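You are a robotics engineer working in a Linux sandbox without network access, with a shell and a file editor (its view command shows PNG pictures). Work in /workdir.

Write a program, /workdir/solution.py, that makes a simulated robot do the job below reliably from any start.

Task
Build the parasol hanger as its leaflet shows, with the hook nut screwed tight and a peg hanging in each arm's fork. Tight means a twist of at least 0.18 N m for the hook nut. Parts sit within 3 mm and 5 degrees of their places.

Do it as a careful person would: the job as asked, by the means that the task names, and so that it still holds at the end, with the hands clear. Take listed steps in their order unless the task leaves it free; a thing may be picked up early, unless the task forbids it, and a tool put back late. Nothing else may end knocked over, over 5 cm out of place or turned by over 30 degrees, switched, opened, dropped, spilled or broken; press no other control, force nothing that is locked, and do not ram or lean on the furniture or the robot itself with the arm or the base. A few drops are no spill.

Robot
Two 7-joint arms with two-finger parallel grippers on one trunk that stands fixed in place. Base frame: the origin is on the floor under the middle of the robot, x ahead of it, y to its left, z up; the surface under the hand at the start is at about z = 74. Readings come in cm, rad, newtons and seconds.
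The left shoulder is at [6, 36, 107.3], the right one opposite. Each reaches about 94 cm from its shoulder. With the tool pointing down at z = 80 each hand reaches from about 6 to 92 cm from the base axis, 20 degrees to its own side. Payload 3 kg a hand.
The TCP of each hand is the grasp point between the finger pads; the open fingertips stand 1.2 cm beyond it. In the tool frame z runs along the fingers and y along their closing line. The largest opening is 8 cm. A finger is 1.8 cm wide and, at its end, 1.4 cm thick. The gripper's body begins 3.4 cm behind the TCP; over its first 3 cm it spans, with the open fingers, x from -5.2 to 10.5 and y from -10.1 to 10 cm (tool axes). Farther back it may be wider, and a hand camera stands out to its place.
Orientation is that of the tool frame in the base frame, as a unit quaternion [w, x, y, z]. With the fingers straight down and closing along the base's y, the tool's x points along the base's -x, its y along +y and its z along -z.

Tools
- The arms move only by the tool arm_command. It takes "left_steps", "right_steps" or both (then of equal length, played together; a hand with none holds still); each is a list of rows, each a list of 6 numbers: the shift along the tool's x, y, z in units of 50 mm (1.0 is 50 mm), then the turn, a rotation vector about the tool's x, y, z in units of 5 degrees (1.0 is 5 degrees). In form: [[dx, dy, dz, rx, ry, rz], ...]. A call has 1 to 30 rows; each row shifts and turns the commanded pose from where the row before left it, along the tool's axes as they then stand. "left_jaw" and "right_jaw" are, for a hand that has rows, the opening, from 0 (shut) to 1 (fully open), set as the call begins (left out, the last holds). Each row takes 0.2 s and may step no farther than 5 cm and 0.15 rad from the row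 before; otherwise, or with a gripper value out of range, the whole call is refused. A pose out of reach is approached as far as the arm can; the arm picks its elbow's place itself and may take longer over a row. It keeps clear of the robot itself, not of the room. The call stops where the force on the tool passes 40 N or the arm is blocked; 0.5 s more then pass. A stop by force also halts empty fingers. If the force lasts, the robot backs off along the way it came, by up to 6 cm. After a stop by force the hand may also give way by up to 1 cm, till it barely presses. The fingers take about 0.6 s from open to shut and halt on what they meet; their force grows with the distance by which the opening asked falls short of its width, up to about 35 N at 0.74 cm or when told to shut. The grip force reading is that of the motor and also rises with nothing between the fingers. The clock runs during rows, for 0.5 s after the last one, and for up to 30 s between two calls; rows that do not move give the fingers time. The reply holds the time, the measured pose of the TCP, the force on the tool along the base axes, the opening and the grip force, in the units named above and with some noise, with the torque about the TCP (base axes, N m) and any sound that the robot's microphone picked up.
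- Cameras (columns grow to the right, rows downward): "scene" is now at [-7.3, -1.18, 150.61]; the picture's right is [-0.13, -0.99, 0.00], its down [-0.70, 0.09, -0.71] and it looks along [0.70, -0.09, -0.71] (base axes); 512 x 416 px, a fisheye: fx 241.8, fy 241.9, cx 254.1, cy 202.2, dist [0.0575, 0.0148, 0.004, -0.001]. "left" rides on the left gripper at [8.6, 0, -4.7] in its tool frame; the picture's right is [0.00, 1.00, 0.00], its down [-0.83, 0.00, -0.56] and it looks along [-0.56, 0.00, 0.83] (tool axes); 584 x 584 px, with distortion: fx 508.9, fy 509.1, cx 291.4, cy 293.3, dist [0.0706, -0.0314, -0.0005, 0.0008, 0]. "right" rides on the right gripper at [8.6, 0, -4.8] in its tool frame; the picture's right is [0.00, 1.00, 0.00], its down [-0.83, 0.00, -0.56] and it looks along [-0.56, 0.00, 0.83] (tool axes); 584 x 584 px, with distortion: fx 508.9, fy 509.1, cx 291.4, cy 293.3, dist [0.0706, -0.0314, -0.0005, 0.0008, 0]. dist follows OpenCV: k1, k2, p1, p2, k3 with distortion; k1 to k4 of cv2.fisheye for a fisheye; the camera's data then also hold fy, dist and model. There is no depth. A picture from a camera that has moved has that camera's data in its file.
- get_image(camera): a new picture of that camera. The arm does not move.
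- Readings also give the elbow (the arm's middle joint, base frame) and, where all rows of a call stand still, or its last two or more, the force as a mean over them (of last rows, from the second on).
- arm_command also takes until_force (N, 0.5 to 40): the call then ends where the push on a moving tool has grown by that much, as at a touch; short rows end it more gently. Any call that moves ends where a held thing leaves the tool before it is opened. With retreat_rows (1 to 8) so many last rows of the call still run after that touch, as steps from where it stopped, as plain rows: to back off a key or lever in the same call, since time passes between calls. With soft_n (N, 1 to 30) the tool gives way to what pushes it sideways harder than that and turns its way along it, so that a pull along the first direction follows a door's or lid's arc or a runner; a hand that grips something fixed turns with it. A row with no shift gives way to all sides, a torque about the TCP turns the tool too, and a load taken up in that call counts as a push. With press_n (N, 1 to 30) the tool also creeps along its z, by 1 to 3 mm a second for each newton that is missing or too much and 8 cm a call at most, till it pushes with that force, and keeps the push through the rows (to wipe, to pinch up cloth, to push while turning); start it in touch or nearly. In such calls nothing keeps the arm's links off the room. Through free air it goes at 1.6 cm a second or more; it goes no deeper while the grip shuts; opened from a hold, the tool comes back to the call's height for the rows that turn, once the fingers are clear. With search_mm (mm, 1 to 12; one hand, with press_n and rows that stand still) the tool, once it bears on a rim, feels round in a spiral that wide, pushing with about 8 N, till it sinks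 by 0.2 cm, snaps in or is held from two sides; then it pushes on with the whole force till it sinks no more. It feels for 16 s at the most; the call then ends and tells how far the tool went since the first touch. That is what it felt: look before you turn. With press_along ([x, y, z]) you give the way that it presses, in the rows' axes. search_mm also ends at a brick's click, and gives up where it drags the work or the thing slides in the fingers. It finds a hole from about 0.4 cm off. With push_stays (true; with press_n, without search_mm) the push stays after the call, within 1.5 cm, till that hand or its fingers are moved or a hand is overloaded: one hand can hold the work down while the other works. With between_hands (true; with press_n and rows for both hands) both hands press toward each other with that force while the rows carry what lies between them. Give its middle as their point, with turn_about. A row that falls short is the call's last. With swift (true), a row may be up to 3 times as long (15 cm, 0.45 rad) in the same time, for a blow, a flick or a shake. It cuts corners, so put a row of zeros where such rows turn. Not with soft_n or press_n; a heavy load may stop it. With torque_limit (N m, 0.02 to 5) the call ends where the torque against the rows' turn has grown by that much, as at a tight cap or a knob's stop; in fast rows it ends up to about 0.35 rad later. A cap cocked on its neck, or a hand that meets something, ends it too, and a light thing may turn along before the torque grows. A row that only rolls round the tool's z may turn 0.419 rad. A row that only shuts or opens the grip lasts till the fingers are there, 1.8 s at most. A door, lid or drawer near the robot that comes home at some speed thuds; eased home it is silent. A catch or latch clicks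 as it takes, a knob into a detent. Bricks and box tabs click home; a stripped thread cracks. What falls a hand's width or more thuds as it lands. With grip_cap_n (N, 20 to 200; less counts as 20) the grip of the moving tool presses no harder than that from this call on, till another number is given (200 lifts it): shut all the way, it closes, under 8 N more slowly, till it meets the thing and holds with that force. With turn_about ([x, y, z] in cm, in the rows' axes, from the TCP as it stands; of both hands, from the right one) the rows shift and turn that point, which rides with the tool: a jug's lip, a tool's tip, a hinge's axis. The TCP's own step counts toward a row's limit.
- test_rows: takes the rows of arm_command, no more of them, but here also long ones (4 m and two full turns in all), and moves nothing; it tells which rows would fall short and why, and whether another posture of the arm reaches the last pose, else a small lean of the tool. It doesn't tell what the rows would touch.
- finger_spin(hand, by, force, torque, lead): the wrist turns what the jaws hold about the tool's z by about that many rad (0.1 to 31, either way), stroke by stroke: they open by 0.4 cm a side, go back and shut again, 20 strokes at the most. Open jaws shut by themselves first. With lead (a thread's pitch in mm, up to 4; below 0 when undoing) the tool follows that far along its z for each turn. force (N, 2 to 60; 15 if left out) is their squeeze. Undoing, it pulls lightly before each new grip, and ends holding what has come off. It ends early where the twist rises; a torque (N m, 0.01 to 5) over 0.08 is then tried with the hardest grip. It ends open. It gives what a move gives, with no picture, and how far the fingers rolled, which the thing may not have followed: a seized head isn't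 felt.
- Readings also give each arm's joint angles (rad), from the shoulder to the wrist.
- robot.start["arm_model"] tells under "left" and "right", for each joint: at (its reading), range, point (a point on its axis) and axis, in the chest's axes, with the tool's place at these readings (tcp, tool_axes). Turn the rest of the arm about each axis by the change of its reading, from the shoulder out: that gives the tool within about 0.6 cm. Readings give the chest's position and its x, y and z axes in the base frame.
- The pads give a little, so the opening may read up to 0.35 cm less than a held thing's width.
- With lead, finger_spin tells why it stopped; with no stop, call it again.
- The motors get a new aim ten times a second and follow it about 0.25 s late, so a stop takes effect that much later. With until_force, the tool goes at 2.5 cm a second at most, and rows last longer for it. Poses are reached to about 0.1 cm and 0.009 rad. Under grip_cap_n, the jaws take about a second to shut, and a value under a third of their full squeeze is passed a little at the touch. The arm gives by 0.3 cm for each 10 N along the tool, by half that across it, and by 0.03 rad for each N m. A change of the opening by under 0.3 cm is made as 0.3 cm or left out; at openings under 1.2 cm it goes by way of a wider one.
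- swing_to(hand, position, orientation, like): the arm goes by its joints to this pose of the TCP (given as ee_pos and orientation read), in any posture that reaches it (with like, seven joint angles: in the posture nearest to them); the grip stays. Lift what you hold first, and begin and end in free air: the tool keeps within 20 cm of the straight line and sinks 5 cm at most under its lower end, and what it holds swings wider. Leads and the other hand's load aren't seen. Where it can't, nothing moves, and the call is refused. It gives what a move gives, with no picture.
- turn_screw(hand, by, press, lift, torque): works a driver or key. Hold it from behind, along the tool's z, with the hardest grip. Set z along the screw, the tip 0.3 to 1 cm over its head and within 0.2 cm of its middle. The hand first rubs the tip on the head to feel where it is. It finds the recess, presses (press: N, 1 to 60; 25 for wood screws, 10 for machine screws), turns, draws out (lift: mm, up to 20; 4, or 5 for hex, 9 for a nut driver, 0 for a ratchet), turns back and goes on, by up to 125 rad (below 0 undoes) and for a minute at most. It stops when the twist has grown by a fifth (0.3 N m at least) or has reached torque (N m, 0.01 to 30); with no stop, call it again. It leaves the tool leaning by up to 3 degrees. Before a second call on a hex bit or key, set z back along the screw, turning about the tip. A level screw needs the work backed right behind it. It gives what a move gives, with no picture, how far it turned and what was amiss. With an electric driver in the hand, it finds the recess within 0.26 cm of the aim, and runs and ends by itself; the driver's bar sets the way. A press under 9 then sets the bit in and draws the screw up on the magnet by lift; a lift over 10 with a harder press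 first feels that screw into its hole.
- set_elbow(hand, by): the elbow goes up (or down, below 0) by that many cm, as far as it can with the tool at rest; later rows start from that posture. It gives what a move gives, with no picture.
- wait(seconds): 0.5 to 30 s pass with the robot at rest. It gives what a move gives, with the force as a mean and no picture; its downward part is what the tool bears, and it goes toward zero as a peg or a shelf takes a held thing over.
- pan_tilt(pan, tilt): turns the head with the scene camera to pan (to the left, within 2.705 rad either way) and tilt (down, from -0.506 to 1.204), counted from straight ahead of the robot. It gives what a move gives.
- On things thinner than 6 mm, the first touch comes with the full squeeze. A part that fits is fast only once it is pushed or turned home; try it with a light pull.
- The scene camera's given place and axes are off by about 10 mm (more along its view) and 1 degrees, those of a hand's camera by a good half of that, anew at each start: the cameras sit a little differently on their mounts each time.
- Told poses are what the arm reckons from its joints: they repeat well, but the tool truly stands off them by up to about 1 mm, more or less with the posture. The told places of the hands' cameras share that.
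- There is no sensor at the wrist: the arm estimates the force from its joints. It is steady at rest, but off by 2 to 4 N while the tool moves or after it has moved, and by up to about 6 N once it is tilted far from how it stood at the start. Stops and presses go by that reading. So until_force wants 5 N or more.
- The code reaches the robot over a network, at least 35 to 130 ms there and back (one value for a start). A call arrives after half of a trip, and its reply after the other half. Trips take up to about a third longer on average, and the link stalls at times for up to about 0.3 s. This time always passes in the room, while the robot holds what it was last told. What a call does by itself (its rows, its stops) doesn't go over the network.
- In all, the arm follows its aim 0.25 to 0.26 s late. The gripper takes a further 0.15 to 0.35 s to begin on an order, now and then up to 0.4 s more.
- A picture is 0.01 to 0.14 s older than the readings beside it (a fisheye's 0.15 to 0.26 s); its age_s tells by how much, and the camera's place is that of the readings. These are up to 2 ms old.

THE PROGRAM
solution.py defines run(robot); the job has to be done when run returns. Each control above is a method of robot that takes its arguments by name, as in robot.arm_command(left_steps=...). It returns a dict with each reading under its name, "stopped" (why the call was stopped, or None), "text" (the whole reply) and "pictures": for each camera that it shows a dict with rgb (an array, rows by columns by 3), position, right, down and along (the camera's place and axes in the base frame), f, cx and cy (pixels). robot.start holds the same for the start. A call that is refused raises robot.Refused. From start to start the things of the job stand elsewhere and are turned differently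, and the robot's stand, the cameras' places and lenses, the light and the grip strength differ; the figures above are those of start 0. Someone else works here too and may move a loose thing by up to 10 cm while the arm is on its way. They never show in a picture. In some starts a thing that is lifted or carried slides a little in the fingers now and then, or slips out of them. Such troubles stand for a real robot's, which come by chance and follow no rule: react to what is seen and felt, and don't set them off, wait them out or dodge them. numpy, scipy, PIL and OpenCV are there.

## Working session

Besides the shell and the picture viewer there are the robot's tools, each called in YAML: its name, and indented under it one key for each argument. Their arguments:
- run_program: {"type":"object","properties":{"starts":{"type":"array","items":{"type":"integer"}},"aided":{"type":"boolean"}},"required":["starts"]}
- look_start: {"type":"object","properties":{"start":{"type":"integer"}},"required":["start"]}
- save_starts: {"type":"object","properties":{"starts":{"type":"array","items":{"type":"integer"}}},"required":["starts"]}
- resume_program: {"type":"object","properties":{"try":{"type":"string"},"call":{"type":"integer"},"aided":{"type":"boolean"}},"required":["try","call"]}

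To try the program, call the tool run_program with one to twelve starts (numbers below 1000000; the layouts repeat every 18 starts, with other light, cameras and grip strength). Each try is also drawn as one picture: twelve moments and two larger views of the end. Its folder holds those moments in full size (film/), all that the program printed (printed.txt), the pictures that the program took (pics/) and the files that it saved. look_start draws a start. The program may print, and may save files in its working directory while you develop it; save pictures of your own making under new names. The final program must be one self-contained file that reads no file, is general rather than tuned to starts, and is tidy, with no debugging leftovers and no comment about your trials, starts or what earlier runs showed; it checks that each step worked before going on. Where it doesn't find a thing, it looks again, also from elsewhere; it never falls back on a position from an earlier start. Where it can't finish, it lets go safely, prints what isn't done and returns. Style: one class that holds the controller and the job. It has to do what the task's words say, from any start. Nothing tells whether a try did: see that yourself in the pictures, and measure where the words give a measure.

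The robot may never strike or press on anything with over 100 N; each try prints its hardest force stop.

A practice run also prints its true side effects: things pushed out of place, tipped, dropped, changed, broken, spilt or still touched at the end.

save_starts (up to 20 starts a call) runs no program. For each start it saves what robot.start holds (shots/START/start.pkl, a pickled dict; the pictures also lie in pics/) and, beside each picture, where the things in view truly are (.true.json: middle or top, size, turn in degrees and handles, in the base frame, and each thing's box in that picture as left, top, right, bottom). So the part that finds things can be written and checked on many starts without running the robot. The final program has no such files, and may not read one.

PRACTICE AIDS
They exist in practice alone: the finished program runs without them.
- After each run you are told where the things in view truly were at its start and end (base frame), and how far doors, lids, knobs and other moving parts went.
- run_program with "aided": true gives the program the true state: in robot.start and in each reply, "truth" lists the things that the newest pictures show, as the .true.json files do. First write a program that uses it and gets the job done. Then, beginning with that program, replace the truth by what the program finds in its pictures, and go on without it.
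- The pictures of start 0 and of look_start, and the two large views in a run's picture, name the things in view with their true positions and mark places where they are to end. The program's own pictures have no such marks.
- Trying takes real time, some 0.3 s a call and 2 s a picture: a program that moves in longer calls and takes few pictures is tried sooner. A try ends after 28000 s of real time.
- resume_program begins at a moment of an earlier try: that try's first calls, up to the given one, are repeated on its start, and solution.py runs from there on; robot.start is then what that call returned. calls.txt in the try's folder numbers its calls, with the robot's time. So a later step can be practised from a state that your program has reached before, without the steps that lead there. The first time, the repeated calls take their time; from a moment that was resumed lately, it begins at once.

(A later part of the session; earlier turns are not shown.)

```bash
cd /workdir; cat src/00_head.py src/10_solids.py src/20_parts.py src/38_kinds.py
```

```text
"""Builds the parasol hanger: post, hub, eight arms, locking disc, hook nut and eight pegs.

Lengths are in cm and poses are 4 x 4 matrices in the base frame unless said otherwise. Parts are
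located by fitting their models to the edges in the hand cameras' pictures, and every move is
checked against a model of what stands on the table.
"""
from itertools import compress, product, takewhile
from types import SimpleNamespace as Record

import cv2
import numpy as np
from scipy.optimize import least_squares
from scipy.spatial import ConvexHull, cKDTree
from scipy.spatial.transform import Rotation

X, Y, Z = np.eye(3)
inv = np.linalg.inv
norm = np.linalg.norm


# ---------------------------------------------------------------- geometry

def shift(x=0.0, y=0.0, z=0.0):
    pose = np.eye(4)
    pose[:3, 3] = x, y, z
    return pose


def twist(rotvec, about=(0, 0, 0)):
    """The turn by a rotation vector (rad) about a point."""
    pose = np.eye(4)
    pose[:3, :3] = cv2.Rodrigues(np.asarray(rotvec, float))[0]
    pose[:3, 3] = about - pose[:3, :3] @ about
    return pose


def turn(axis, degrees, about=(0, 0, 0)):
    return twist(np.radians(degrees) * np.asarray(axis, float), about)


def frame(origin, axes):
    pose = shift(*origin)
    left, _, right = np.linalg.svd(np.asarray(axes, float))
    pose[:3, :3] = left @ right
    return pose


def apply(pose, points):
    return np.asarray(points, float) @ pose[:3, :3].T + pose[:3, 3]


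def unit(vectors):
    return vectors / np.maximum(norm(vectors, axis=-1, keepdims=True), 1e-12)


def rotvec_of(pose):
    return Rotation.from_matrix(pose[:3, :3]).as_rotvec()


def angle_between(a, b):
    return np.degrees(np.arccos(np.clip(unit(a) @ unit(b), -1, 1)))


def heading(vector):
    return np.degrees(np.arctan2(vector[1], vector[0]))


def blend(a, b, share):
    """The pose that lies that share of the straight way from a to b."""
    pose = a @ twist(share * rotvec_of(inv(a) @ b))
    pose[:3, 3] = a[:3, 3] + share * (b[:3, 3] - a[:3, 3])
    return pose


def apart(a, b):
    """Distance (cm) and angle (degrees) between two poses."""
    return norm(a[:3, 3] - b[:3, 3]), np.degrees(norm(rotvec_of(inv(a) @ b)))


def close(a, b, distance, angle):
    """Whether two poses lie within that distance (cm) and angle (degrees) of each other."""
    return np.all(np.less(apart(a, b), (distance, angle)))


# ---------------------------------------------------------------- solid models

def box(xs, ys, zs):
    return np.array(list(product(xs, ys, zs)), float)


def lathe(*rings, sides=48):
    """A convex body of revolution about z from (radius, height) pairs."""
    angles = np.arange(sides) * 2 * np.pi / sides
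    return np.array([(r * np.cos(a), r * np.sin(a), z) for r, z in rings for a in angles])


def square(*rings):
    """A convex body of square section from (half width, height) pairs."""
    return np.vstack([box((-r, r), (-r, r), (z,)) for r, z in rings])


def mirrored(piece, axis):
    return [piece, piece * (1 - 2 * axis)]


def rod(a, b, radius):
    a, b = np.array(a, float), np.array(b, float)
    along = unit(b - a)
    return apply(frame(a, np.column_stack([np.cross(Y, along), Y, along])),
                 lathe((radius, 0), (radius, norm(b - a)), sides=20))


def solid(pieces, mouths=(), tint=None):
    """A model made of convex pieces, with points along its edges and over its skin.

    A mouth is the outline of an opening in a face, given with that face's normal.
    """
    planes, edges, skin = [], [], []
    for piece in pieces:
        hull = ConvexHull(piece)
        face = np.argmax(hull.equations[:, :3] @ hull.equations[:, :3].T > 1 - 1e-7, axis=1)
        planes.append(hull.equations[np.unique(face)])
        for i, (corners, neighbours) in enumerate(zip(hull.simplices, hull.neighbors)):
            for k, j in enumerate(neighbours):
                if i < j and face[i] != face[j]:
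                    edges.append((*piece[np.delete(corners, k)], *hull.equations[[i, j], :3]))
            a, b, c = piece[corners]
            steps = int(max(norm(b - a), norm(c - a), norm(c - b)) / 0.5) + 1
            u, v = np.mgrid[:steps + 1, :steps + 1].reshape(2, -1, 1) / steps
            skin.append((a + u * (b - a) + v * (c - a))[(u + v)[:, 0] <= 1 + 1e-9])
    model = Record(planes=np.vstack(planes), first=np.cumsum([0] + [len(p) for p in planes[:-1]]),
                   pieces=pieces, corners=np.vstack(pieces), tint=tint)
    samples = []
    for a, b, n1, n2 in edges + [(a, b, normal, unit(ring.mean(0) - (a + b) / 2))
                                 for ring, normal in mouths for a, b in zip(ring, np.roll(ring, 1, 0))]:
        count = int(norm(b - a) / 0.06) + 1
        points = a + (np.arange(count)[:, None] + 0.5) / count * (b - a)
        samples.append(np.hstack([points, np.tile(np.r_[unit(b - a), n1, n2], (count, 1))]))
    samples = np.vstack(samples)
    point, n1, n2 = samples[:, :3], samples[:, 6:9], samples[:, 9:]
    keep = np.ones(len(point), bool)
    for a, b in ((n1, n2), (n2, n1)):
        outward = unit(b - a * np.sum(a * b, axis=1, keepdims=True))
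        keep &= depth_in(model, point + 0.02 * outward - 0.002 * a) < 0
    keep |= np.any([cKDTree(ring).query(point)[0] < norm(ring[0] - ring[1]) for ring, _ in mouths], axis=0) & (
        np.arange(len(point)) >= sum(int(norm(e[1] - e[0]) / 0.06) + 1 for e in edges))
    order = np.random.default_rng(0).permutation(np.flatnonzero(keep))
    model.point, model.tangent, model.n1, model.n2 = np.split(samples[order], 4, axis=1)
    model.sharp = np.sum(model.n1 * model.n2, axis=1) < 0.85
    skin = np.vstack(skin)
    skin = skin[np.argsort(-norm(skin - skin.mean(0), axis=1))]
    model.skin = skin[np.unique(np.floor(skin / 0.5), axis=0, return_index=True)[1]]
    model.middle = (model.corners.min(0) + model.corners.max(0)) / 2
    model.radius = norm(model.corners - model.middle, axis=1).max()
    return model


def depth_in(model, points):
    """How deep points lie in a model; below 0 they are at least that far outside it."""
    heights = points @ model.planes[:, :3].T + model.planes[:, 3]
    return -np.maximum.reduceat(heights, model.first, axis=1).min(axis=1)


def first_hit(model, eye, points):
    """The share of the way from the eye to each point at which the model is met, or infinity."""
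    slope = (points - eye) @ model.planes[:, :3].T
    slope[np.abs(slope) < 1e-12] = 1e-12
    share = -(model.planes[:, :3] @ eye + model.planes[:, 3]) / slope
    enter = np.maximum.reduceat(np.where(slope < 0, share, 0), model.first, axis=1)
    leave = np.minimum.reduceat(np.where(slope > 0, share, np.inf), model.first, axis=1)
    return np.where(enter < leave - 1e-5, enter, np.inf).min(axis=1)


# ---------------------------------------------------------------- the parts

def around(piece, count):
    return [apply(turn(Z, 360 * k / count), piece) for k in range(count)]


def foot_model():
    wall = [(s * x, x, z) for s in (1, -1) for x, z in ((1.43, 0.84), (1.43, 4.98), (0.92, 4.98), (0.72, 4.78), (0.72, 0.84))]
    return solid([lathe((8, 0), (7.8, 0.84), (1.5, 1.1), sides=96)] + around(np.array(wall), 4))


def post_model():
    return solid([lathe((1.6, 13.3), (1.6, 13.8)), square((0.55, 0), (0.7, 0.15), (0.7, 13.4)),
                  square((0.7, 13.7), (0.7, 15.95), (0.5, 16.15)), lathe((0.4, 16), (0.4, 18.1), (0.32, 18.2), sides=24)])


def hub_model():
    slant, corner = np.tan(np.pi / 8), 1 / np.cos(np.pi / 8)
    half_tooth = np.array([point for inner, gap, z in ((2.05, 0.32, 0.36), (2.05, 0.32, 2.2), (2.185, 0.455, 2.4))
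                           for point in ((inner, gap, z), (inner, inner * slant, z), (2.71, gap, z), (2.71, 2.71 * slant, z))])
    core = apply(turn(Z, 22.5), lathe((1.43 * corner, 0.36), (1.43 * corner, 2.2), (1.295 * corner, 2.4), sides=8))
    hole = np.vstack(around(np.array([(0.728, 0.728, 2.4)]), 4))
    return solid([lathe((2.94, 0), (2.94, 0.36)), core] + around(half_tooth, 8) + around(half_tooth * (1, -1, 1), 8),
                 [(hole, Z), (hole * (1, 1, 0), -Z)])


def arm_model():
    web = np.vstack([box((0.475, 9.45), (-0.3, 0.3), (0.04,)), box((0.475, 11.28), (-0.3, 0.3), (2,)),
                     box((11.28,), (-0.3, 0.3), (1.52,))])
    tip = np.vstack([box((13.47,), (0.3, 0.79), (1.52, 2)), box((14.17,), (0.54, 0.79), (1.78, 2.26))])
    return solid([web, box((0, 0.575), (-0.517, 0.517), (0.08, 2)), box((11.28, 12.37), (-0.79, 0.79), (1.52, 2))]
                 + mirrored(box((12.27, 13.47), (0.3, 0.79), (1.52, 2)), Y) + mirrored(tip, Y), tint="blue")


def disc_model():
    return solid([lathe((2.9, 0), (2.9, 0.88), sides=64)],
                 [(lathe((0.45, 0.88), sides=24), Z), (lathe((0.45, 0), sides=24), -Z)])


def nut_model():
    hook = [(0, 0, 1.9), (0, 0, 3.16)] + [(-1.58 * np.cos(a), 0, 5.14 + 1.58 * np.sin(a))
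                                          for a in np.radians(np.linspace(-47, 190, 11))]
    return solid([lathe((1.5, 0), (1.5, 1.48), (1.27, 2))] + [rod(a, b, 0.33) for a, b in zip(hook, hook[1:])],
                 [(lathe((0.43, 0), sides=24), -Z)], tint="blue")


def peg_model():
    leg = np.vstack([box((0.05, 0.74), (-0.6, 0.6), (2.2,)), box((0.7, 1.05), (-0.6, 0.6), (4.7,))])
    return solid([lathe((0.77, 6.35), (0.77, 7.4), (0.6, 7.6), sides=24), lathe((0.24, 2.2), (0.24, 6.45), sides=16),
                  box((-0.74, 0.74), (-0.6, 0.6), (0, 2.3))] + mirrored(leg, X), tint="pink")


def leaflet_model():
    return solid([np.vstack([box((0, 19.3), (-21, 21), (0,)), box((14.5,), (-21, 21), (26.5,))])])


# ---------------------------------------------------------------- what is known of each kind of thing

LEANS = (0, 12, 24, 36)    # degrees about the closing line; above 0 the camera rises
SKEWS = list(product((0, -15, 15, -30, 30), (0, -8, 8, -15, 15, -22, 22), (0,)))
ASIDES = list(product((0, -15, 15), (0, -8, 8), (-1, 1)))


def level(step, period=360):
    return [turn(Z, angle)[:3, 0] for angle in range(0, period, step)]


def grips(tips, approach, closings, width, leans=LEANS, cost=0.0):
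    """Ways to hold a part, as tool poses in its frame; tips is where the fingertips end.

    entry is the pose in which the fingers shut, and pose the one in which they then hold the part.
    """
    result = []
    for closing, lean in product(closings, leans):
        sin, cos = np.sin(np.radians(abs(lean))), np.cos(np.radians(lean))
        dip = max(0.9 * sin + 1.2 * cos, 1.35 * sin + 0.7 * cos)
        pose = frame(tips, np.column_stack([np.cross(closing, approach), closing, approach])) @ shift(z=-dip) @ turn(Y, lean)
        result.append(Record(pose=pose, entry=pose, width=width, opening=min(width + 1.8, 8), cost=cost + (lean / 20) ** 2))
    return result


def handle(point, closings, width, depth, gap=0.8, short=0.0):
    """A place to lift a part by: the fingertips go that deep past the point, with that gap on either side.

    In a narrow place the part itself may stop them that much short.
    """
    return Record(point=point, closings=np.vstack([closings, np.negative(closings)]), width=width, depth=depth, gap=gap, short=short)


def carrying_grips(thing, table, skews=SKEWS[:1]):
    """Ways to lift a thing by its handles from above, however it lies.

    A skew is a yaw and a roll (degrees) of the closing line off the handle's own, and a side to
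    which the wide open hand stands off. The fingers then turn or slide the thing as they shut,
    which lets the wide hand into tight places.
    """
    up, skin, result = thing.pose[2, :3], thing.kind.model.skin, []
    for place in thing.kind.handles:
        slopes = np.abs(place.closings @ up)
        for closing, (yaw, roll, side) in product(place.closings[slopes < min(slopes.min() + 0.02, 0.4)], skews):
            line = apply(turn(up, yaw) @ turn(unit(np.cross(up, closing)), roll), closing)
            nearest = place.closings[(place.closings @ line).argmax()]
            mismatch = angle_between(line, nearest)
            least = min(place.width + 2 * place.gap + mismatch / 20, 8)
            opening = 8 if side else least
            depth = min(place.depth, apply(thing.pose, place.point)[2] - table - 0.2 - (least / 2 + 1.4) * abs(line @ up))
            approach = unit(line * (line @ up) - up)
            for grip in grips(place.point + depth * approach, approach, [line], place.width, (0, 12, 24, 36, 48), 0.5 + mismatch / 5 + 10 * place.short):
                grip.pose = turn(unit(np.cross(line, nearest)), mismatch, place.point) @ grip.entry
                sweep = [(grip.entry @ shift(y=side * (span - least) / 2), span) for span in np.linspace(least, opening, 1 + 4 * abs(side))]
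                grip.entry, grip.opening = sweep[-1]
                if depth > 0.1 and all(hand_room(apply(inv(tool), skin + place.short * approach), span) > 0 for tool, span in sweep):
                    result.append(grip)
    return result


def make_kinds():
    """For each kind: its model, how it lies, how it is held, and its seats in the parent part.

    A seat's way lists the offsets from it through which the part comes. At the first, the part's
    nose is caught in the parent; at the last, the camera measures the part against its parent.
    """
    def kind(name, count, model, rests, lean=2, proof=0.42, fallen=(), twins=(), nose=(0, 0, 0), push=0.1, **more):
        return name, Record(name=name, count=count, model=model, colour=model.tint or "pale", proof=proof,
                            rests=[rest(model, *way) for way in rests], fallen=[rest(model, *way) for way in fallen],
                            spread=(1, 1, 0.5, lean, lean, 10), twins=twins, nose=nose, push=push, **more)

    def turned(seat, step):
        return [seat @ turn(Z, angle) for angle in range(0, 360, step)]

    def above(*heights):
        return [shift(z=height) for height in heights]

    upright = np.eye(4)
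    post, peg, nut = post_model(), peg_model(), nut_model()
    return dict([
        kind("leaflet", 1, leaflet_model(), []),
        kind("foot", 1, foot_model(), [(upright, 15, 90, [lathe((8, 0.9))])], 0.3),
        kind("arm", 8, arm_model(), [(turn(X, roll), 6) for roll in (0, 94, -94, 180)], 6, 0.36,
             grips=grips((4, 0, 0.95), -Z, [Y], 0.6) + grips((6, 0, 0.95), -Z, [Y], 0.6, cost=1),
             handles=[handle((x, 0, 1.45), [Y], 0.6, 0.5) for x in (2.2, 4.5, 7, 9.3)]
             + [handle((0.3, 0, 1.45), [Y], 1.03, 0.5), handle((12, 0, 1.85), [Y], 1.58, 0.9)]
             + [handle((x, 0, 1.02), [Z], 1.96, 1) for x in (2, 5.5, 8.6)],
             parent="hub", way=above(1.1, 2.35, 3.4), push=0.05,
             seats=[[turn(Z, angle) @ shift(1.5, 0, 0.32)] for angle in range(0, 360, 45)]),
        kind("nut", 1, nut, [(turn(X, 99.3) @ turn(Z, -8),), (turn(X, 99.3) @ turn(Z, 188),), (upright, 30, 360, nut.pieces[:1])],
             6, 0.33, grips=grips((0, 0, 4.8), -Z, [Y, -Y], 0.66, [0]),
             handles=[handle((0, 0, 0.85), level(3, 180), 3, 1), handle((0, 0, 6), [Y], 0.66, 1.2)]
             + [handle((0, 0, 5.14), [turn(Y, angle)[:3, 0]], 3.8, 1) for angle in range(-45, 46, 15)]
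             + [handle((0, y, 1), [Z], 2, 0.35) for y in (1, -1)]
             + [handle((0, 0, 6.68), [Z], 0.75, 0.3, 0.25, 0.5)],
             twins=[turn(Z, 180)], parent="disc", way=above(0.5, 1.5, 4), seats=[turned(shift(z=0.88), 30)]),
        kind("peg", 8, peg, [(upright, 30, 180, peg.pieces[:1])], 3, 0.3, [(turn(X, 90),), (turn(Y, 86),)],
             grips=grips((0, 0, 6.5), -Z, level(30), 1.5, (0, 20, 40, 55)),
             handles=[handle((0, 0, 1.3), [X], 1.48, 1), handle((0, 0, 1.3), [Y], 1.2, 1)],
             twins=[turn(Z, angle) for angle in (45, 90, 135)], parent="arm", nose=(0, 0, 6), push=-0.1,
             way=[shift(z=0.65), shift(3, 0, 0.65), shift(3, 2.4, 3.5)], seats=[turned(shift(12.72, 0, -4.35), 180)]),
        kind("disc", 1, disc_model(), [(upright, 1, 1)], proof=0.5,
             grips=grips((0, 0, 0.25), -Z, level(30), 5.8), handles=[handle((0, 0, 0.44), level(10, 180), 5.8, 0.3)],
             parent="hub", way=above(1.1, 2.35, 5.5), seats=[turned(shift(z=2.4), 45)]),
        kind("hub", 1, hub_model(), [(upright, 15, 90, [lathe((2.8, 2))]), (turn(X, 180), 15, 90, [lathe((2.9, 0))])],
             grips=grips((0, 0, 0.55), -Z, level(45), 5.42), handles=[handle((0, 0, 1.3), level(15, 180), 5.65, 0.7)],
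             twins=[turn(Z, 45)] + turned(turn(X, 180, (0, 0, 1.2)), 45)[:2],
             parent="post", way=above(1.3, 4.8, 7.5), seats=[turned(shift(z=13.8), 90)]),
        kind("post", 1, post, [(upright, 30, 90, post.pieces[:1])], 1, fallen=[(turn(X, 86), 6)],
             grips=grips((0, 0, 13.95), -Z, level(90), 1.4), handles=[handle((0, 0, 7), [X, Y], 1.4, 1)],
             twins=[turn(Z, 45)], parent="foot", way=above(2.9, 4.35, 6), seats=[turned(shift(z=1.15), 90)]),
    ])
```

```bash
cd /workdir; cat src/30_vision.py src/35_search.py; cat dev/util.py dev/fits.py dev/m_rest.py
```

```text
# ---------------------------------------------------------------- pictures

PAD_CORNER = (1.31, 0.78, 0.665)    # the outer corner of a pad's dark side face, from the TCP of the shut hand


def make_view(picture, camera, hidden=()):
    """A picture ready for measuring; camera is its pose and hidden lists (model, pose) before it."""
    rgb = cv2.GaussianBlur(picture["rgb"].astype(np.float32), (0, 0), 0.7)
    red, green, blue = cv2.split(rgb)
    total = red + green + blue + 30
    grain = np.median(np.abs(green - cv2.GaussianBlur(green, (0, 0), 1.5))[::3, ::3])
    tints = {"blue": np.clip((np.minimum(blue, 1.4 * green) - red) / total / 0.1 - 0.3, 0, 1),
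             "pink": np.clip((red + blue - 2 * green) / total / 0.1 - 0.9, 0, 1) * (red > blue)}
    tints["pale"] = (np.clip(1.3 - (red - blue) / total / 0.16, 0, 1) * np.clip(total / 40 - 3.2, 0, 1)
                     * (1 - tints["blue"]) * (1 - tints["pink"]))
    return Record(rgb=rgb, tints=tints, faint=1.2 + 5 * grain, camera=camera, hidden=list(hidden),
                  lens=np.array([[picture["f"], 0, picture["cx"]], [0, picture["fy"], picture["cy"]], [0, 0, 1]]),
                  dist=np.asarray(picture["dist"], float), size=np.array(rgb.shape[1::-1]))


def project(view, points):
    """The pixels of points and their depths along the view."""
    local = apply(inv(view.camera), points)
    x, y = np.clip(local[:, :2] / np.maximum(local[:, 2:], 1e-3), -1.2, 1.2).T
    k1, k2, p1, p2, k3 = view.dist
    r2 = x * x + y * y
    gain = 1 + r2 * (k1 + r2 * (k2 + r2 * k3))
    bent = np.column_stack([x * gain + 2 * p1 * x * y + p2 * (r2 + 2 * x * x),
                            y * gain + 2 * p2 * x * y + p1 * (r2 + 2 * y * y)])
    return bent * view.lens.diagonal()[:2] + view.lens[:2, 2], local[:, 2]


def sight_lines(view, pixels):
    """The directions of pixels in the camera's own axes, scaled to a depth of 1."""
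    flat = cv2.undistortPoints(np.asarray(pixels, float).reshape(-1, 1, 2), view.lens, view.dist)[:, 0]
    return np.column_stack([flat, np.ones(len(flat))])


def on_plane(view, pixels, height):
    """Where the sight lines through pixels meet the level plane at that height."""
    rays = sight_lines(view, pixels) @ view.camera[:3, :3].T
    return view.camera[:3, 3] + rays * (height - view.camera[2, 3]) / np.minimum(rays[:, 2:], -1e-3)


def in_picture(view, pixels, depths, border=4):
    return (depths > 1) & np.all((pixels > border) & (pixels < view.size - 1 - border), axis=1)


def pick_values(image, pixels):
    flat = np.asarray(pixels, np.float32).reshape(len(pixels), -1, 2)
    values = cv2.remap(image, flat[..., 0], flat[..., 1], cv2.INTER_LINEAR, borderMode=cv2.BORDER_REPLICATE)
    return values.reshape(np.shape(pixels)[:-1] + image.shape[2:])


def unhidden(view, points, others=()):
    """Which points no finger and none of the other (model, pose) pairs hides from the camera."""
    free = np.ones(len(points), bool)
    eye = view.camera[:3, 3]
    for model, pose in [(m, view.camera @ p) for m, p in view.hidden] + list(others):
        back = inv(pose)
        way, middle = unit(points - eye), apply(pose, model.middle) - eye
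        near = np.flatnonzero(free & (norm(np.cross(way, middle), axis=1) < model.radius))
        if len(near):
            free[near] = first_hit(model, apply(back, eye), apply(back, points[near])) > 0.998
    return free


def outline(view, model, pose, others=(), spacing=3.0):
    """The points on a model's edges that a view shows, or None if there are hardly any."""
    eye = apply(inv(pose), view.camera[:3, 3])
    sight = unit(eye - model.point)
    face1, face2 = np.sum(sight * model.n1, axis=1), np.sum(sight * model.n2, axis=1)
    index = np.flatnonzero((face1 * face2 < 0) | (model.sharp & (face1 > 0) & (face2 > 0)))
    points = apply(pose, model.point[index])
    pixels, depths = project(view, points)
    along = project(view, apply(pose, model.point[index] + 0.01 * model.tangent[index]))[0] - pixels
    keep = np.flatnonzero(in_picture(view, pixels, depths) & (norm(along, axis=1) * depths > 1.0))
    keep = keep[first_hit(model, eye, model.point[index[keep]]) > 0.998]
    cells = np.floor(pixels[keep] / spacing) @ (1, 4096)
    keep = keep[np.unique(cells, return_index=True)[1]]
    keep = keep[unhidden(view, points[keep], others)]
    if len(keep) < 6:
        return None
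    index, pixels, depths = index[keep], pixels[keep], depths[keep]
    normal = unit(along[keep] @ [[0, 1], [-1, 0]])
    bulge = project(view, apply(pose, model.point[index] + 0.01 * (model.n1 + model.n2)[index]))[0] - pixels
    normal *= np.where(np.sum(bulge * normal, axis=1) < 0, -1, 1)[:, None]
    beside = points[keep] + (normal @ view.camera[:3, :2].T) * depths[:, None] * 3 / view.lens[0, 0]
    rim = np.isinf(first_hit(model, eye, apply(inv(pose), beside)))
    return Record(point=model.point[index], pixel=pixels, normal=normal, rim=rim)


def edge_peaks(view, line, reach, tint):
    """Offsets along each outline point's normal at which the picture has an edge, and their merits."""
    steps = np.arange(-reach - 2, reach + 2.1, 0.5)
    grid = line.pixel[:, None] + steps[:, None] * line.normal[:, None]
    side = line.normal[:, None] @ [[0, 1], [-1, 0]]
    strips = np.stack([pick_values(view.rgb, grid + k * side) for k in (-2, -0.7, 0.7, 2)])
    slopes = strips[:, :, 2:] - strips[:, :, :-2]
    mean = slopes.mean(axis=0)
    strength = norm(mean, axis=-1)
    before, here, after = strength[:, 2:-4], strength[:, 3:-3], strength[:, 4:-2]
    offsets = steps[4:-4] + 0.25 * np.clip((after - before) / np.maximum(2 * here - before - after, 1e-6), -1, 1)
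    aligned = np.clip(1.5 - 1.5 * norm(slopes - mean, axis=-1).mean(axis=0)[:, 3:-3] / (here + 1e-6), 0, 1)
    merit = ((here >= before) & (here > after)) * aligned * here ** 2 / (here ** 2 + (2 * view.faint) ** 2)
    if tint:
        colour = pick_values(view.tints[tint], grid)
        inside, outside = colour[:, :-8], colour[:, 8:]
        merit *= 0.05 + 0.95 * np.where(line.rim[:, None], inside * (1 - 0.7 * outside), np.maximum(inside, outside))
    return offsets, merit


def fit(views, model, guess, spread, others=(), reach=10, axes=None, pivot=None, spacing=3.0):
    """Lays a model onto the edges in views.

    spread holds how far the guess may be off: three shifts (cm) of the pivot and three turns
    (degrees), along axes (the base's if left out). Returns the pose, the share of the outline that
    the pictures support, the number of outline points, a merit made of both by which to rank fits,
    and the covariance in the terms of spread.
    """
    axes = np.eye(3) if axes is None else axes[:3, :3]
    centre = apply(guess, model.middle if pivot is None else pivot)
    prior = np.diag(1 / np.r_[spread[:3], np.radians(spread[3:])] ** 2)
    state, pose, normal_matrix = np.zeros(6), guess, prior
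    widths = [w for w in (24, 14, 8, 4.5) if w < reach] + [2.5, 1.5]
    for width in [reach] + widths + [None]:
        seen = []
        for view in views:
            line = outline(view, model, pose, others, spacing * (1 if (width or 0) < 5 else 1.7))
            if line is not None:
                seen.append((view, line, *edge_peaks(view, line, max(width or 0, 2.5), model.tint)))
        if not seen:
            return Record(pose=guess, support=0.0, count=0, merit=-9.0, covariance=inv(prior))
        if width is None:
            break
        for _ in range(4):
            normal_matrix, gradient = prior.copy(), -prior @ state
            for view, line, offsets, merit in seen:
                points = apply(pose, line.point)
                pixels, depths = project(view, points)
                at = np.sum((pixels - line.pixel) * line.normal, axis=1)[:, None]
                chance = merit * np.exp(-0.5 * ((offsets - at) / (0.45 * width)) ** 2)
                total = chance.sum(axis=1)
                error = np.sum(chance * (offsets - at), axis=1) / (total + 1e-9)
                weight = total / (total + 0.25) / max(1.0, 0.35 * width) ** 2 * min(1, 80 / len(total))
                flat = apply(inv(view.camera), points)[:, :2] / depths[:, None]
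                pull = np.column_stack([line.normal, -np.sum(line.normal * flat, axis=1)])
                pull = pull @ view.camera[:3, :3].T * (view.lens[0, 0] / depths[:, None])
                jacobian = np.hstack([pull @ axes, np.cross(points - centre - axes @ state[:3], pull) @ axes])
                normal_matrix += jacobian.T @ (weight[:, None] * jacobian)
                gradient += jacobian.T @ (weight * error)
            state += np.linalg.solve(normal_matrix, gradient)
            pose = shift(*(axes @ state[:3])) @ twist(axes @ state[3:], centre) @ guess
    hits = np.concatenate([(merit * (np.abs(offsets) < 1.1)).max(axis=1) for _, _, offsets, merit in seen])
    return Record(pose=pose, support=hits.mean(), count=len(hits), merit=(hits.mean() - 0.25) * np.sqrt(len(hits)),
                  covariance=inv(normal_matrix))


def best_of(results):
    return max(results, key=lambda result: result.merit)


def doubled(x, y):
    """Directions with their angles doubled, so that opposite ones agree and crossing ones cancel."""
    return np.stack([x * x - y * y, 2 * x * y], axis=-1)


def alignments(view, model, guess, others, reach):
    """The guess, shifted across a view by up to reach (cm) to where its outline runs along edges."""
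    line = outline(view, model, guess, others, 8)
    if line is None:
        return []
    dx, dy = cv2.Sobel(view.rgb, -1, 1, 0) / 4, cv2.Sobel(view.rgb, -1, 0, 1) / 4
    edges = cv2.GaussianBlur(doubled(dx, dy).sum(axis=2), (0, 0), 1.5)
    edges /= cv2.GaussianBlur((dx * dx + dy * dy).sum(axis=2), (0, 0), 1.5)[..., None] + (2 * view.faint) ** 2
    if model.tint:
        edges *= cv2.dilate(view.tints[model.tint], np.ones((9, 9)))[..., None]
    scale = view.lens[0, 0] / np.mean(project(view, apply(guess, line.point))[1])
    steps = np.arange(-reach * scale, reach * scale, 2)
    shifts = np.stack(np.meshgrid(steps, steps), axis=-1)
    score = sum(pick_values(edges, pixel + shifts) @ way for pixel, way in zip(line.pixel, doubled(*line.normal.T)))
    peaks = score == cv2.dilate(score, np.ones((7, 7)))
    return [shift(*(view.camera[:3, :2] @ offset / scale)) @ guess for offset in shifts[peaks][np.argsort(-score[peaks])[:3]]]


def finger_model(width):
    """The two fingers as the hand's camera sees them, in the tool's frame."""
    y = width / 2
    return solid(mirrored(np.vstack([box((-1.35, 1.35), (y, y + 1.3), (0.7,)), box((-1.35, 1.35), (y, y + 1.4), (-0.7,)),
                                     box((-0.9, 0.9), (y, y + 1.3), (1.1,))]), Y)
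                 + mirrored(np.vstack([box((-1.35, 1.35), (y, y + 1.4), (-0.7,)), box((-1.35, 1.35), (y, y + 3), (-3.4,))]), Y))


def pad_offset(view, width):
    """Where the finger pads seem to be, for a view whose camera is given in the tool's frame."""
    x, y, z = PAD_CORNER
    model = solid(mirrored(box((x - 0.3, x), (width / 2, width / 2 + y), (z - 1.41, z)), Y))
    keep = np.all(np.abs(model.point + (0, 0, 2)) > (x - 0.01, width / 2 + 0.25, z + 0.75), axis=1)
    for name in ("point", "tangent", "n1", "n2", "sharp"):
        setattr(model, name, getattr(model, name)[keep])
    grey = np.log(cv2.GaussianBlur(view.rgb.sum(axis=2), (0, 0), 2) + 30)
    offsets = np.mgrid[-1.8:1.81:0.1, -1.8:1.81:0.1, -3:3.01:0.2].reshape(3, -1).T @ view.camera[:3, :3].T
    contrast = np.zeros(len(offsets))
    for point, outward in zip(model.point[:24], unit((model.n1 + model.n2) * (0, 1, 1))):
        outside, inside = (pick_values(grey, project(view, point + step * outward + offsets)[0].reshape(37, -1, 2))
                           for step in (0.12, -0.12))
        contrast += np.clip(outside - inside, -1, 0.7).ravel()
    return fit([view], model, shift(*offsets[contrast.argmax()]), (0.3, 0.3, 0.3, 0.01, 0.01, 0.01), reach=8)


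# ---------------------------------------------------------------- finding things on the table

CELL = 0.3
GROUND = np.moveaxis(np.mgrid[20:106:CELL, -70:70:CELL], 0, -1)    # the part of the table within the arms' reach


def rest(model, tilt, step=15, period=360, mark=None):
    """A way to lie on the table, with the mark that shows it from above at each heading."""
    mark = [apply(tilt, piece) for piece in mark or model.pieces]
    low, high = np.vstack(mark).min(axis=0), np.vstack(mark).max(axis=0)
    middle, floor = (low + high) / 2, apply(tilt, model.corners)[:, 2].min()
    half = int((norm(high[:2] - low[:2]) / 2 + 2) / CELL)
    headings, stencils = np.arange(0, period, step), []
    for angle in headings:
        blank = np.ones((2 * half + 1,) * 2, np.uint8)
        for piece in mark:
            cells = apply(turn(Z, angle), piece - middle)[:, 1::-1] / CELL + half
            cv2.fillConvexPoly(blank, cv2.convexHull(np.int32(16 * cells)), 0, shift=4)
        away = cv2.distanceTransform(blank, cv2.DIST_L2, 3) * CELL
        inside, halo = away == 0, (away > 0.55) & (away < 1.6)
        stencils.append(np.float32(inside / inside.sum() - halo / halo.sum()))
    return Record(pose=shift(-middle[0], -middle[1], -floor) @ tilt, height=middle[2] - floor,
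                  headings=headings, stencils=stencils)


def plan_view(views, images, weights, height):
    """The weighted mean of images, one for each view, as seen from above on a level plane."""
    points = np.column_stack([GROUND.reshape(-1, 2), np.full(GROUND.size // 2, height)])
    total, sum_of_weights = np.zeros(GROUND.shape[:2], np.float32), 1e-3
    for view, image, weight in zip(views, images, weights):
        pixels, depths = project(view, points)
        seen = in_picture(view, pixels, depths).reshape(total.shape)
        pixels = pixels.reshape(GROUND.shape)
        weight = seen * pick_values(weight, pixels / 4)
        total += weight * pick_values(cv2.GaussianBlur(image, (0, 0), 1), pixels)
        sum_of_weights = sum_of_weights + weight
    nearby = cv2.GaussianBlur(total, (0, 0), 10) / cv2.GaussianBlur(sum_of_weights, (0, 0), 10)
    return (total + 0.1 * nearby) / (sum_of_weights + 0.1), sum_of_weights > 0.5


def open_ground(view, table, others):
    """A quarter-size mask of where a view shows neither the fingers nor those other things."""
    pixels = np.mgrid[:view.size[0]:4, :view.size[1]:4].T
    free = unhidden(view, on_plane(view, pixels.reshape(-1, 2), table), others).reshape(pixels.shape[:2])
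    return cv2.erode(np.float32(free), np.ones((3, 3)))


def best_views(views, point, count):
    """The views that have a point nearest to their middle."""
    offsets = [angle_between(point - view.camera[:3, 3], view.camera[:3, 2]) for view in views]
    return [views[i] for i in np.argsort(offsets)[:count] if offsets[i] < 40]


def search(views, kind, rests, count, table, known):
    """The poses of up to count things of a kind that rest in those ways, besides the known things."""
    others = [(thing.kind.model, thing.pose) for thing in known]
    alike = [pair for pair, thing in zip(others, known) if kind.colour in (thing.kind.colour, "pale") or thing.kind.name == "leaflet"]
    masks = [open_ground(view, table, alike) for view in views]
    tries, scores = [], []
    for way in rests:
        colour, seen = plan_view(views, [view.tints[kind.colour] for view in views], masks, table + way.height)
        tries += [(way, angle) for angle in way.headings]
        scores += [seen * cv2.filter2D(colour, -1, stencil, borderType=cv2.BORDER_REPLICATE) for stencil in way.stencils]
    scores = np.array(scores)
    peaks, found = scores.max(axis=0), []
    for _ in range(2 * count + 8):
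        cell = np.unravel_index(peaks.argmax(), peaks.shape)
        sure = [result.peak for result in found if result.support > 1.3 * kind.proof]
        if peaks[cell] < (0.75 * min(sure) if len(sure) >= count else 0.12):
            break
        near = tuple(slice(max(c - 8, 0), c + 9) for c in cell)
        local, spots = scores[:, near[0], near[1]].reshape(len(tries), -1), GROUND[near].reshape(-1, 2)
        best, guesses = local.max(axis=1), []
        for i in np.argsort(-best):
            way, angle = tries[i]
            rivals = [(a, score) for w, a, score, _ in guesses if w is way]
            if best[i] > 0.4 * peaks[cell] and all(abs(a - angle) > 14 and best[i] > 0.75 * score for a, score in rivals):
                guesses.append((way, angle, best[i], shift(*spots[local[i].argmax()], table) @ turn(Z, angle) @ way.pose))
        chosen = best_views(views, np.r_[GROUND[cell], table + guesses[0][0].height], 4)
        rough = [fit(chosen[:2], kind.model, guess, kind.spread, others, spacing=5) for *_, guess in guesses]
        rough.sort(key=lambda result: -result.merit)
        result = best_of(fit(chosen, kind.model, result.pose, kind.spread, others, reach=6) for result in rough[:3])
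        taken = np.r_[GROUND[cell], table][None]
        if result.support > kind.proof and result.count > 40:
            taken = np.vstack([taken, apply(result.pose, kind.model.skin)])
            if all(overlap(kind.model, result.pose, earlier.pose) < 0.25 for earlier in found):
                result.peak = peaks[cell]
                found.append(result)
                others.append((kind.model, result.pose))
        peaks[cKDTree(taken[:, :2]).query(GROUND, distance_upper_bound=2)[0] < 2] = 0
    return [result.pose for result in sorted(found, key=lambda result: -result.support)[:count]]


def find_leaflet(views, model, table):
    """The leaflet's pose, from the long pale edge on which it stands, or None."""
    masks = [open_ground(view, table, ()) for view in views]
    pale = plan_view(views, [view.tints["pale"] for view in views], masks, table)[0]
    best, guess = 0.3, None
    for angle in range(-40, 41, 4):
        depth, across = np.moveaxis(np.mgrid[-80:81, -80:81].T.swapaxes(0, 1) * CELL @ turn(Z, angle)[:2, :2], -1, 0)
        sheet = (depth > 0) & (depth < 4) & (np.abs(across) < 21)
        border = (depth > -3) & (depth < 4) & (np.abs(across) < 25) & ~sheet
        score = cv2.filter2D(pale, -1, np.float32(sheet / sheet.sum() - border / border.sum()), borderType=cv2.BORDER_CONSTANT)
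        if score.max() > best:
            best, guess = score.max(), shift(*GROUND.reshape(-1, 2)[score.argmax()], table) @ turn(Z, angle)
    return guess if guess is None else fit(views, model, guess, (1, 1, 0.02, 0.02, 0.02, 3), reach=14, spacing=6).pose


def overlap(model, pose, other):
    """The share of a model's skin at one pose that lies on or in the same model at another."""
    return np.mean(depth_in(model, apply(inv(other) @ pose, model.skin[::3])) > -0.3)


import glob,pickle,sys,time
from itertools import combinations
exec(compile(''.join(open(f).read() for f in sorted(glob.glob('/workdir/src/*.py'))),'/workdir/dev/all.py','exec')); open('/workdir/dev/all.py','w').write(''.join(open(f).read() for f in sorted(glob.glob('/workdir/src/*.py'))))
np.set_printoptions(precision=3,suppress=True,linewidth=170)
def loadview(f,he):
    p=pickle.load(open(f,'rb'))['pic']
    cam=frame(p['position'],np.column_stack([p['right'],p['down'],p['along']]))@shift(*he[3:])@twist(he[:3])
    v=make_view(p,cam); v.raw=p['rgb']; return v
def overlay(view,items,zoom=3,margin=25,others=(),size=None):
    lines=[outline(view,m,T,others,spacing=4) for m,T in items]; lines=[l for l in lines if l is not None]
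    if not lines: return cv2.resize(np.ascontiguousarray(view.raw[::-1,::-1,::-1]),(size or 584,)*2)
    px=np.vstack([l.pixel for l in lines]); lo=np.maximum(px.min(0)-margin,0).astype(int); hi=np.minimum(px.max(0)+margin,584).astype(int)
    if size: zoom=size/max(hi-lo)
    im=cv2.resize(np.ascontiguousarray(view.raw[lo[1]:hi[1],lo[0]:hi[0],::-1]),None,fx=zoom,fy=zoom,interpolation=cv2.INTER_CUBIC)
    for l in lines:
        for p,r in zip(l.pixel,l.rim):
            q=((p-lo+.5)*zoom-.5)*16
            cv2.circle(im,(int(q[0]),int(q[1])),14,(0,0,255) if r else (0,255,0),-1,cv2.LINE_AA,4)
    return np.ascontiguousarray(im[::-1,::-1])
def sheet(ims,out,cols=3):
    H=max(i.shape[0] for i in ims);W=max(i.shape[1] for i in ims)
    ims=[cv2.copyMakeBorder(i,0,H-i.shape[0],0,W-i.shape[1],0) for i in ims]
    while len(ims)%cols: ims.append(np.zeros_like(ims[0]))
    cv2.imwrite(out,np.vstack([np.hstack(ims[i:i+cols]) for i in range(0,len(ims),cols)]))
def measure(build,P,free,views,T,spread,rounds=(8,5,3,2,1.5,1.5),verbose=True):
    """joint fit of dimensions, pose and small per-view corrections"""
    P=dict(P); n=len(views); m=len(free); E=np.zeros((n,6)); cams=[v.camera.copy() for v in views]
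    T0=T; st=np.zeros(6)
    for w in rounds:
        M=build(P); Ms=[build({**P,k:P[k]+.01}) for k in free]
        key=lambda M:np.hstack([M.point,.3*(M.n1+M.n2)])
        trees=[cKDTree(key(x)) for x in Ms]; t0=cKDTree(M.point)
        N=m+6+6*n; H=np.zeros((N,N)); g=np.zeros(N); c=apply(T,M.middle); errs=[]
        for i,v in enumerate(views):
            l=outline(v,M,T,spacing=3)
            if l is None: continue
            off,mer=edge_peaks(v,l,max(w,2.5),M.tint); ch=mer*np.exp(-.5*(off/(.45*w))**2); tot=ch.sum(1)
            e=(ch*off).sum(1)/(tot+1e-9); wt=tot/(tot+.25); errs+=list(e[wt>.6])
            pts=apply(T,l.point); _,d=project(v,pts); fl=apply(inv(v.camera),pts)[:,:2]/d[:,None]
            pull=np.c_[l.normal,-(l.normal*fl).sum(1)]@v.camera[:3,:3].T*(509/d[:,None])
            J=np.zeros((len(pts),N)); idx=t0.query(l.point)[1]
            for k,(x,tr) in enumerate(zip(Ms,trees)):
                j=tr.query(key(M)[idx])[1]; dp=x.point[j]-l.point; t=x.tangent[j]; dp-=t*(dp*t).sum(1)[:,None]
                dp[norm(dp,axis=1)>.04]=0
                J[:,k]=((dp/.01)@T[:3,:3].T*pull).sum(1)
            Jp=np.c_[pull,np.cross(pts-c,pull)]; J[:,m:m+6]=Jp; J[:,m+6+6*i:m+12+6*i]=-Jp
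            H+=J.T@(wt[:,None]*J); g+=J.T@(wt*e)
        pr=np.r_[[1/.1**2]*m,1/np.r_[spread[:3],np.radians(spread[3:])]**2,np.tile([1/.03**2]*3+[1/.001**2]*3,n)]
        x0=np.r_[np.zeros(m),st,E.ravel()]
        dx=np.linalg.solve(H+np.diag(pr),g-pr*x0); C=inv(H+np.diag(pr))
        for k,a in enumerate(free): P[a]+=dx[k]
        st+=dx[m:m+6]; T=shift(*dx[m:m+3])@twist(dx[m+3:m+6],c)@T; E+=dx[m+6:].reshape(n,6)
        for v,c0,e in zip(views,cams,E): v.camera=shift(*e[:3])@twist(e[3:],c)@c0
    if verbose:
        print('rms',np.std(errs).round(2),'mean',np.mean(errs).round(2),' '.join(f'{a}={P[a]:.3f}({np.sqrt(C[k,k]):.3f})' for k,a in enumerate(free)))
        print('pos',T[:3,3],'rot',Rotation.from_matrix(T[:3,:3]).as_euler('xyz',True),'viewcorr max',np.abs(E[:,:3]).max(0))
    return P,T
def dump_of(run):
    return pickle.load(open(f'/workdir/runs/{run}/dump.pkl','rb'))
def view_from(d):
    p=dict(d['pic']); p['rgb']=cv2.imdecode(p['rgb'],1)
    v=make_view(p,d['tool']@d['mount'],[(finger_model(d['width']),inv(d['mount']))]); v.raw=p['rgb']; v.tool=d['tool']; return v
"""fits.py RUN CALL... : overlays of the fits made at these calls (before | after)"""
exec(open('/workdir/dev/util.py').read())
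import os; K=make_kinds(); d=dump_of(sys.argv[1]); ims=[]
for f in d['fits']:
    if str(f["call"]) in sys.argv[2:] or str(f["call"])+("h" if f["held"] else "p") in sys.argv[2:]:
        v=view_from(d['views'][f['views'][0]]); m=K[f['kind']].model
        im=overlay(v,[(m,f['pose'])],margin=60,others=[(K[k].model,T) for k,T in f['others']],size=int(os.environ.get("S",450)))
        cv2.putText(im,'%d %s %.2f'%(f['call'],f['kind'],f['support']),(5,20),0,.6,(0,255,255),2); ims.append(im)
sheet(ims,'/workdir/v/a.png',int(os.environ.get("C",4)))
exec(open('dev/util.py').read())
he=np.load('runs/004_start14/he_right.npy'); hl=np.load('runs/004_start14/he_left.npy')
RR=(12,8,8,5,3,2,1.5,1.5)
V=[loadview(f'runs/006_start14/foot{i}.pkl',he) for i in range(4)]
def foot(P):
    a=P['a'];b=P['b'];H=P['H']
    wall=np.array([(s*x,y,z) for s in (1,-1) for x,y,z in [(P['s'],P['s'],P['f']),(P['s'],P['s'],H),(a,a,H),(b,b,H-P['hc']),(b,b,P['f'])]])
    return solid([lathe((P['R'],0),(P['R2'],P['f']),(1.5,1.1),sides=96)]+[apply(turn(Z,90*k),wall) for k in range(4)])
P=dict(R=8,R2=7.8,f=.85,s=1.43,H=4.96,a=.92,b=.72,hc=.2)
P,T=measure(foot,P,list(P),V,shift(61.025,-3.916,74),[.3,.3,.03,.2,.2,2],rounds=RR)
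V=[loadview(f'runs/004_start14/post{i}.pkl',he) for i in range(4)]
def post(P):
    s=P['s']
    return solid([square((s-.15,0),(s,.15),(s,P['c0']+.1)),lathe((P['R'],P['c0']),(P['R'],P['c1'])),square((P['s2'],P['c1']-.1),(P['s2'],P['q0']),(P['s3'],P['q1'])),lathe((P['r'],P['q1']-.1),(P['r'],P['H']-.1),(P['r']-.08,P['H']),sides=24)])
P=dict(s=.7,R=1.6,c0=13.5,c1=13.9,s2=.7,q0=15.7,q1=16.,s3=.48,r=.4,H=18.2)
M=post(P); r=fit(V,M,shift(70.4,7.7,74)@turn(Z,153),[.3,.3,.03,.1,.1,2],reach=8); print(r.pose[:3,3],r.support,np.round(r.shares,2))
P,T=measure(post,P,list(P),V,r.pose,[.3,.3,.03,.1,.1,2],rounds=RR)
M=post(P); ims=[overlay(v,[(M,T)],size=1000) for v in V[:3]]
V=[loadview(f'runs/004_start14/disc{i}.pkl',he) for i in range(2)]
def disc(P): return solid([lathe((P['R'],0),(P['R'],P['H']),sides=64)],[(lathe((P['r'],P['H']),sides=24),Z)])
P=dict(R=2.9,H=.9,r=.45)
M=disc(P); r=fit(V,M,shift(73.9,-4.6,74),[.3,.3,.03,.1,.1,.1],reach=8); print(r.pose[:3,3],r.support,np.round(r.shares,2))
P,T=measure(disc,P,list(P),V,r.pose,[.3,.3,.03,.1,.1,.1],rounds=RR)
V=[loadview(f'runs/004_start14/peg{i}.pkl',he) for i in range(3)]
def peg(P):
    t=P['t']
    pcs=[lathe((P['R'],P['k0']),(P['R'],P['k1']),(P['R2'],P['H']),sides=24),lathe((P['r'],2.5),(P['r'],P['k0']+.1),sides=16),box((-P['b'],P['b']),(-t,t),(0,2.3))]
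    pcs+=mirrored(np.vstack([box((0.05,P['b']),(-t,t),(2.2,)),box((P['w0'],P['w1']),(-t,t),(P['h'],))]),X)
    return solid(pcs,tint='pink')
P=dict(R=.75,R2=.6,k0=6.3,k1=7.4,H=7.6,r=.22,t=.6,b=.7,w0=.72,w1=1.05,h=4.6)
M=peg(P); r=fit(V,M,shift(65.5,-32.2,74.8)@turn(Z,-108),[.3,.3,.03,.1,.1,1],reach=8); print(r.pose[:3,3],r.support,np.round(r.shares,2))
P,T=measure(peg,P,list(P),V,r.pose,[.3,.3,.03,.1,.1,1],rounds=RR)
M=peg(P); ims+=[overlay(v,[(M,T)],size=800) for v in V]
H=1000; cv2.imwrite('v/a.png',np.hstack([cv2.copyMakeBorder(i,0,max(0,H-i.shape[0]),0,0,0)[:H] for i in ims]))
V=[loadview(f'runs/007_start14/nut{i}.pkl',hl) for i in range(4)]
def nut(P):
    c=P['c'];R=P['Rr']
    path=[(0,0,P['h2']-.1),(0,0,P['n'])]+[(-R*np.cos(a),0,c+R*np.sin(a)) for a in np.radians(np.linspace(-P['a0']*100,180+P['a1']*100,11))]
    return solid([lathe((P['R'],0),(P['R'],P['h1']),(P['R2'],P['h2']))]+[rod(a,b,P['r']) for a,b in zip(path,path[1:])],[(lathe((P['hole'],0),sides=24),-Z)],tint='blue')
P=dict(R=1.5,h1=1.75,h2=2.2,R2=1.2,n=3.2,c=5.2,Rr=1.7,r=.3,a0=.45,a1=.1,hole=.45)
M=nut(P); best=None
for yaw in range(0,360,90):
  for fl in (0,180):
    T=shift(69.6,16.9,75.1)@turn(Z,10+yaw)@turn(X,101)@turn(Z,fl)@shift(0,0,-3.6)
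    r=fit(V,M,T,[.5,.5,.3,5,5,5],reach=20)
    if best is None or r.support>best.support: best=r; print(yaw,fl,r.support)
P,T=measure(nut,P,list(P),V,best.pose,[.3,.3,.3,5,5,5],rounds=RR); print(T,apply(T,nut(P).corners)[:,2].min())
M=nut(P); sheet([overlay(v,[(M,T)],size=450) for v in V],'v/b.png',4)
```

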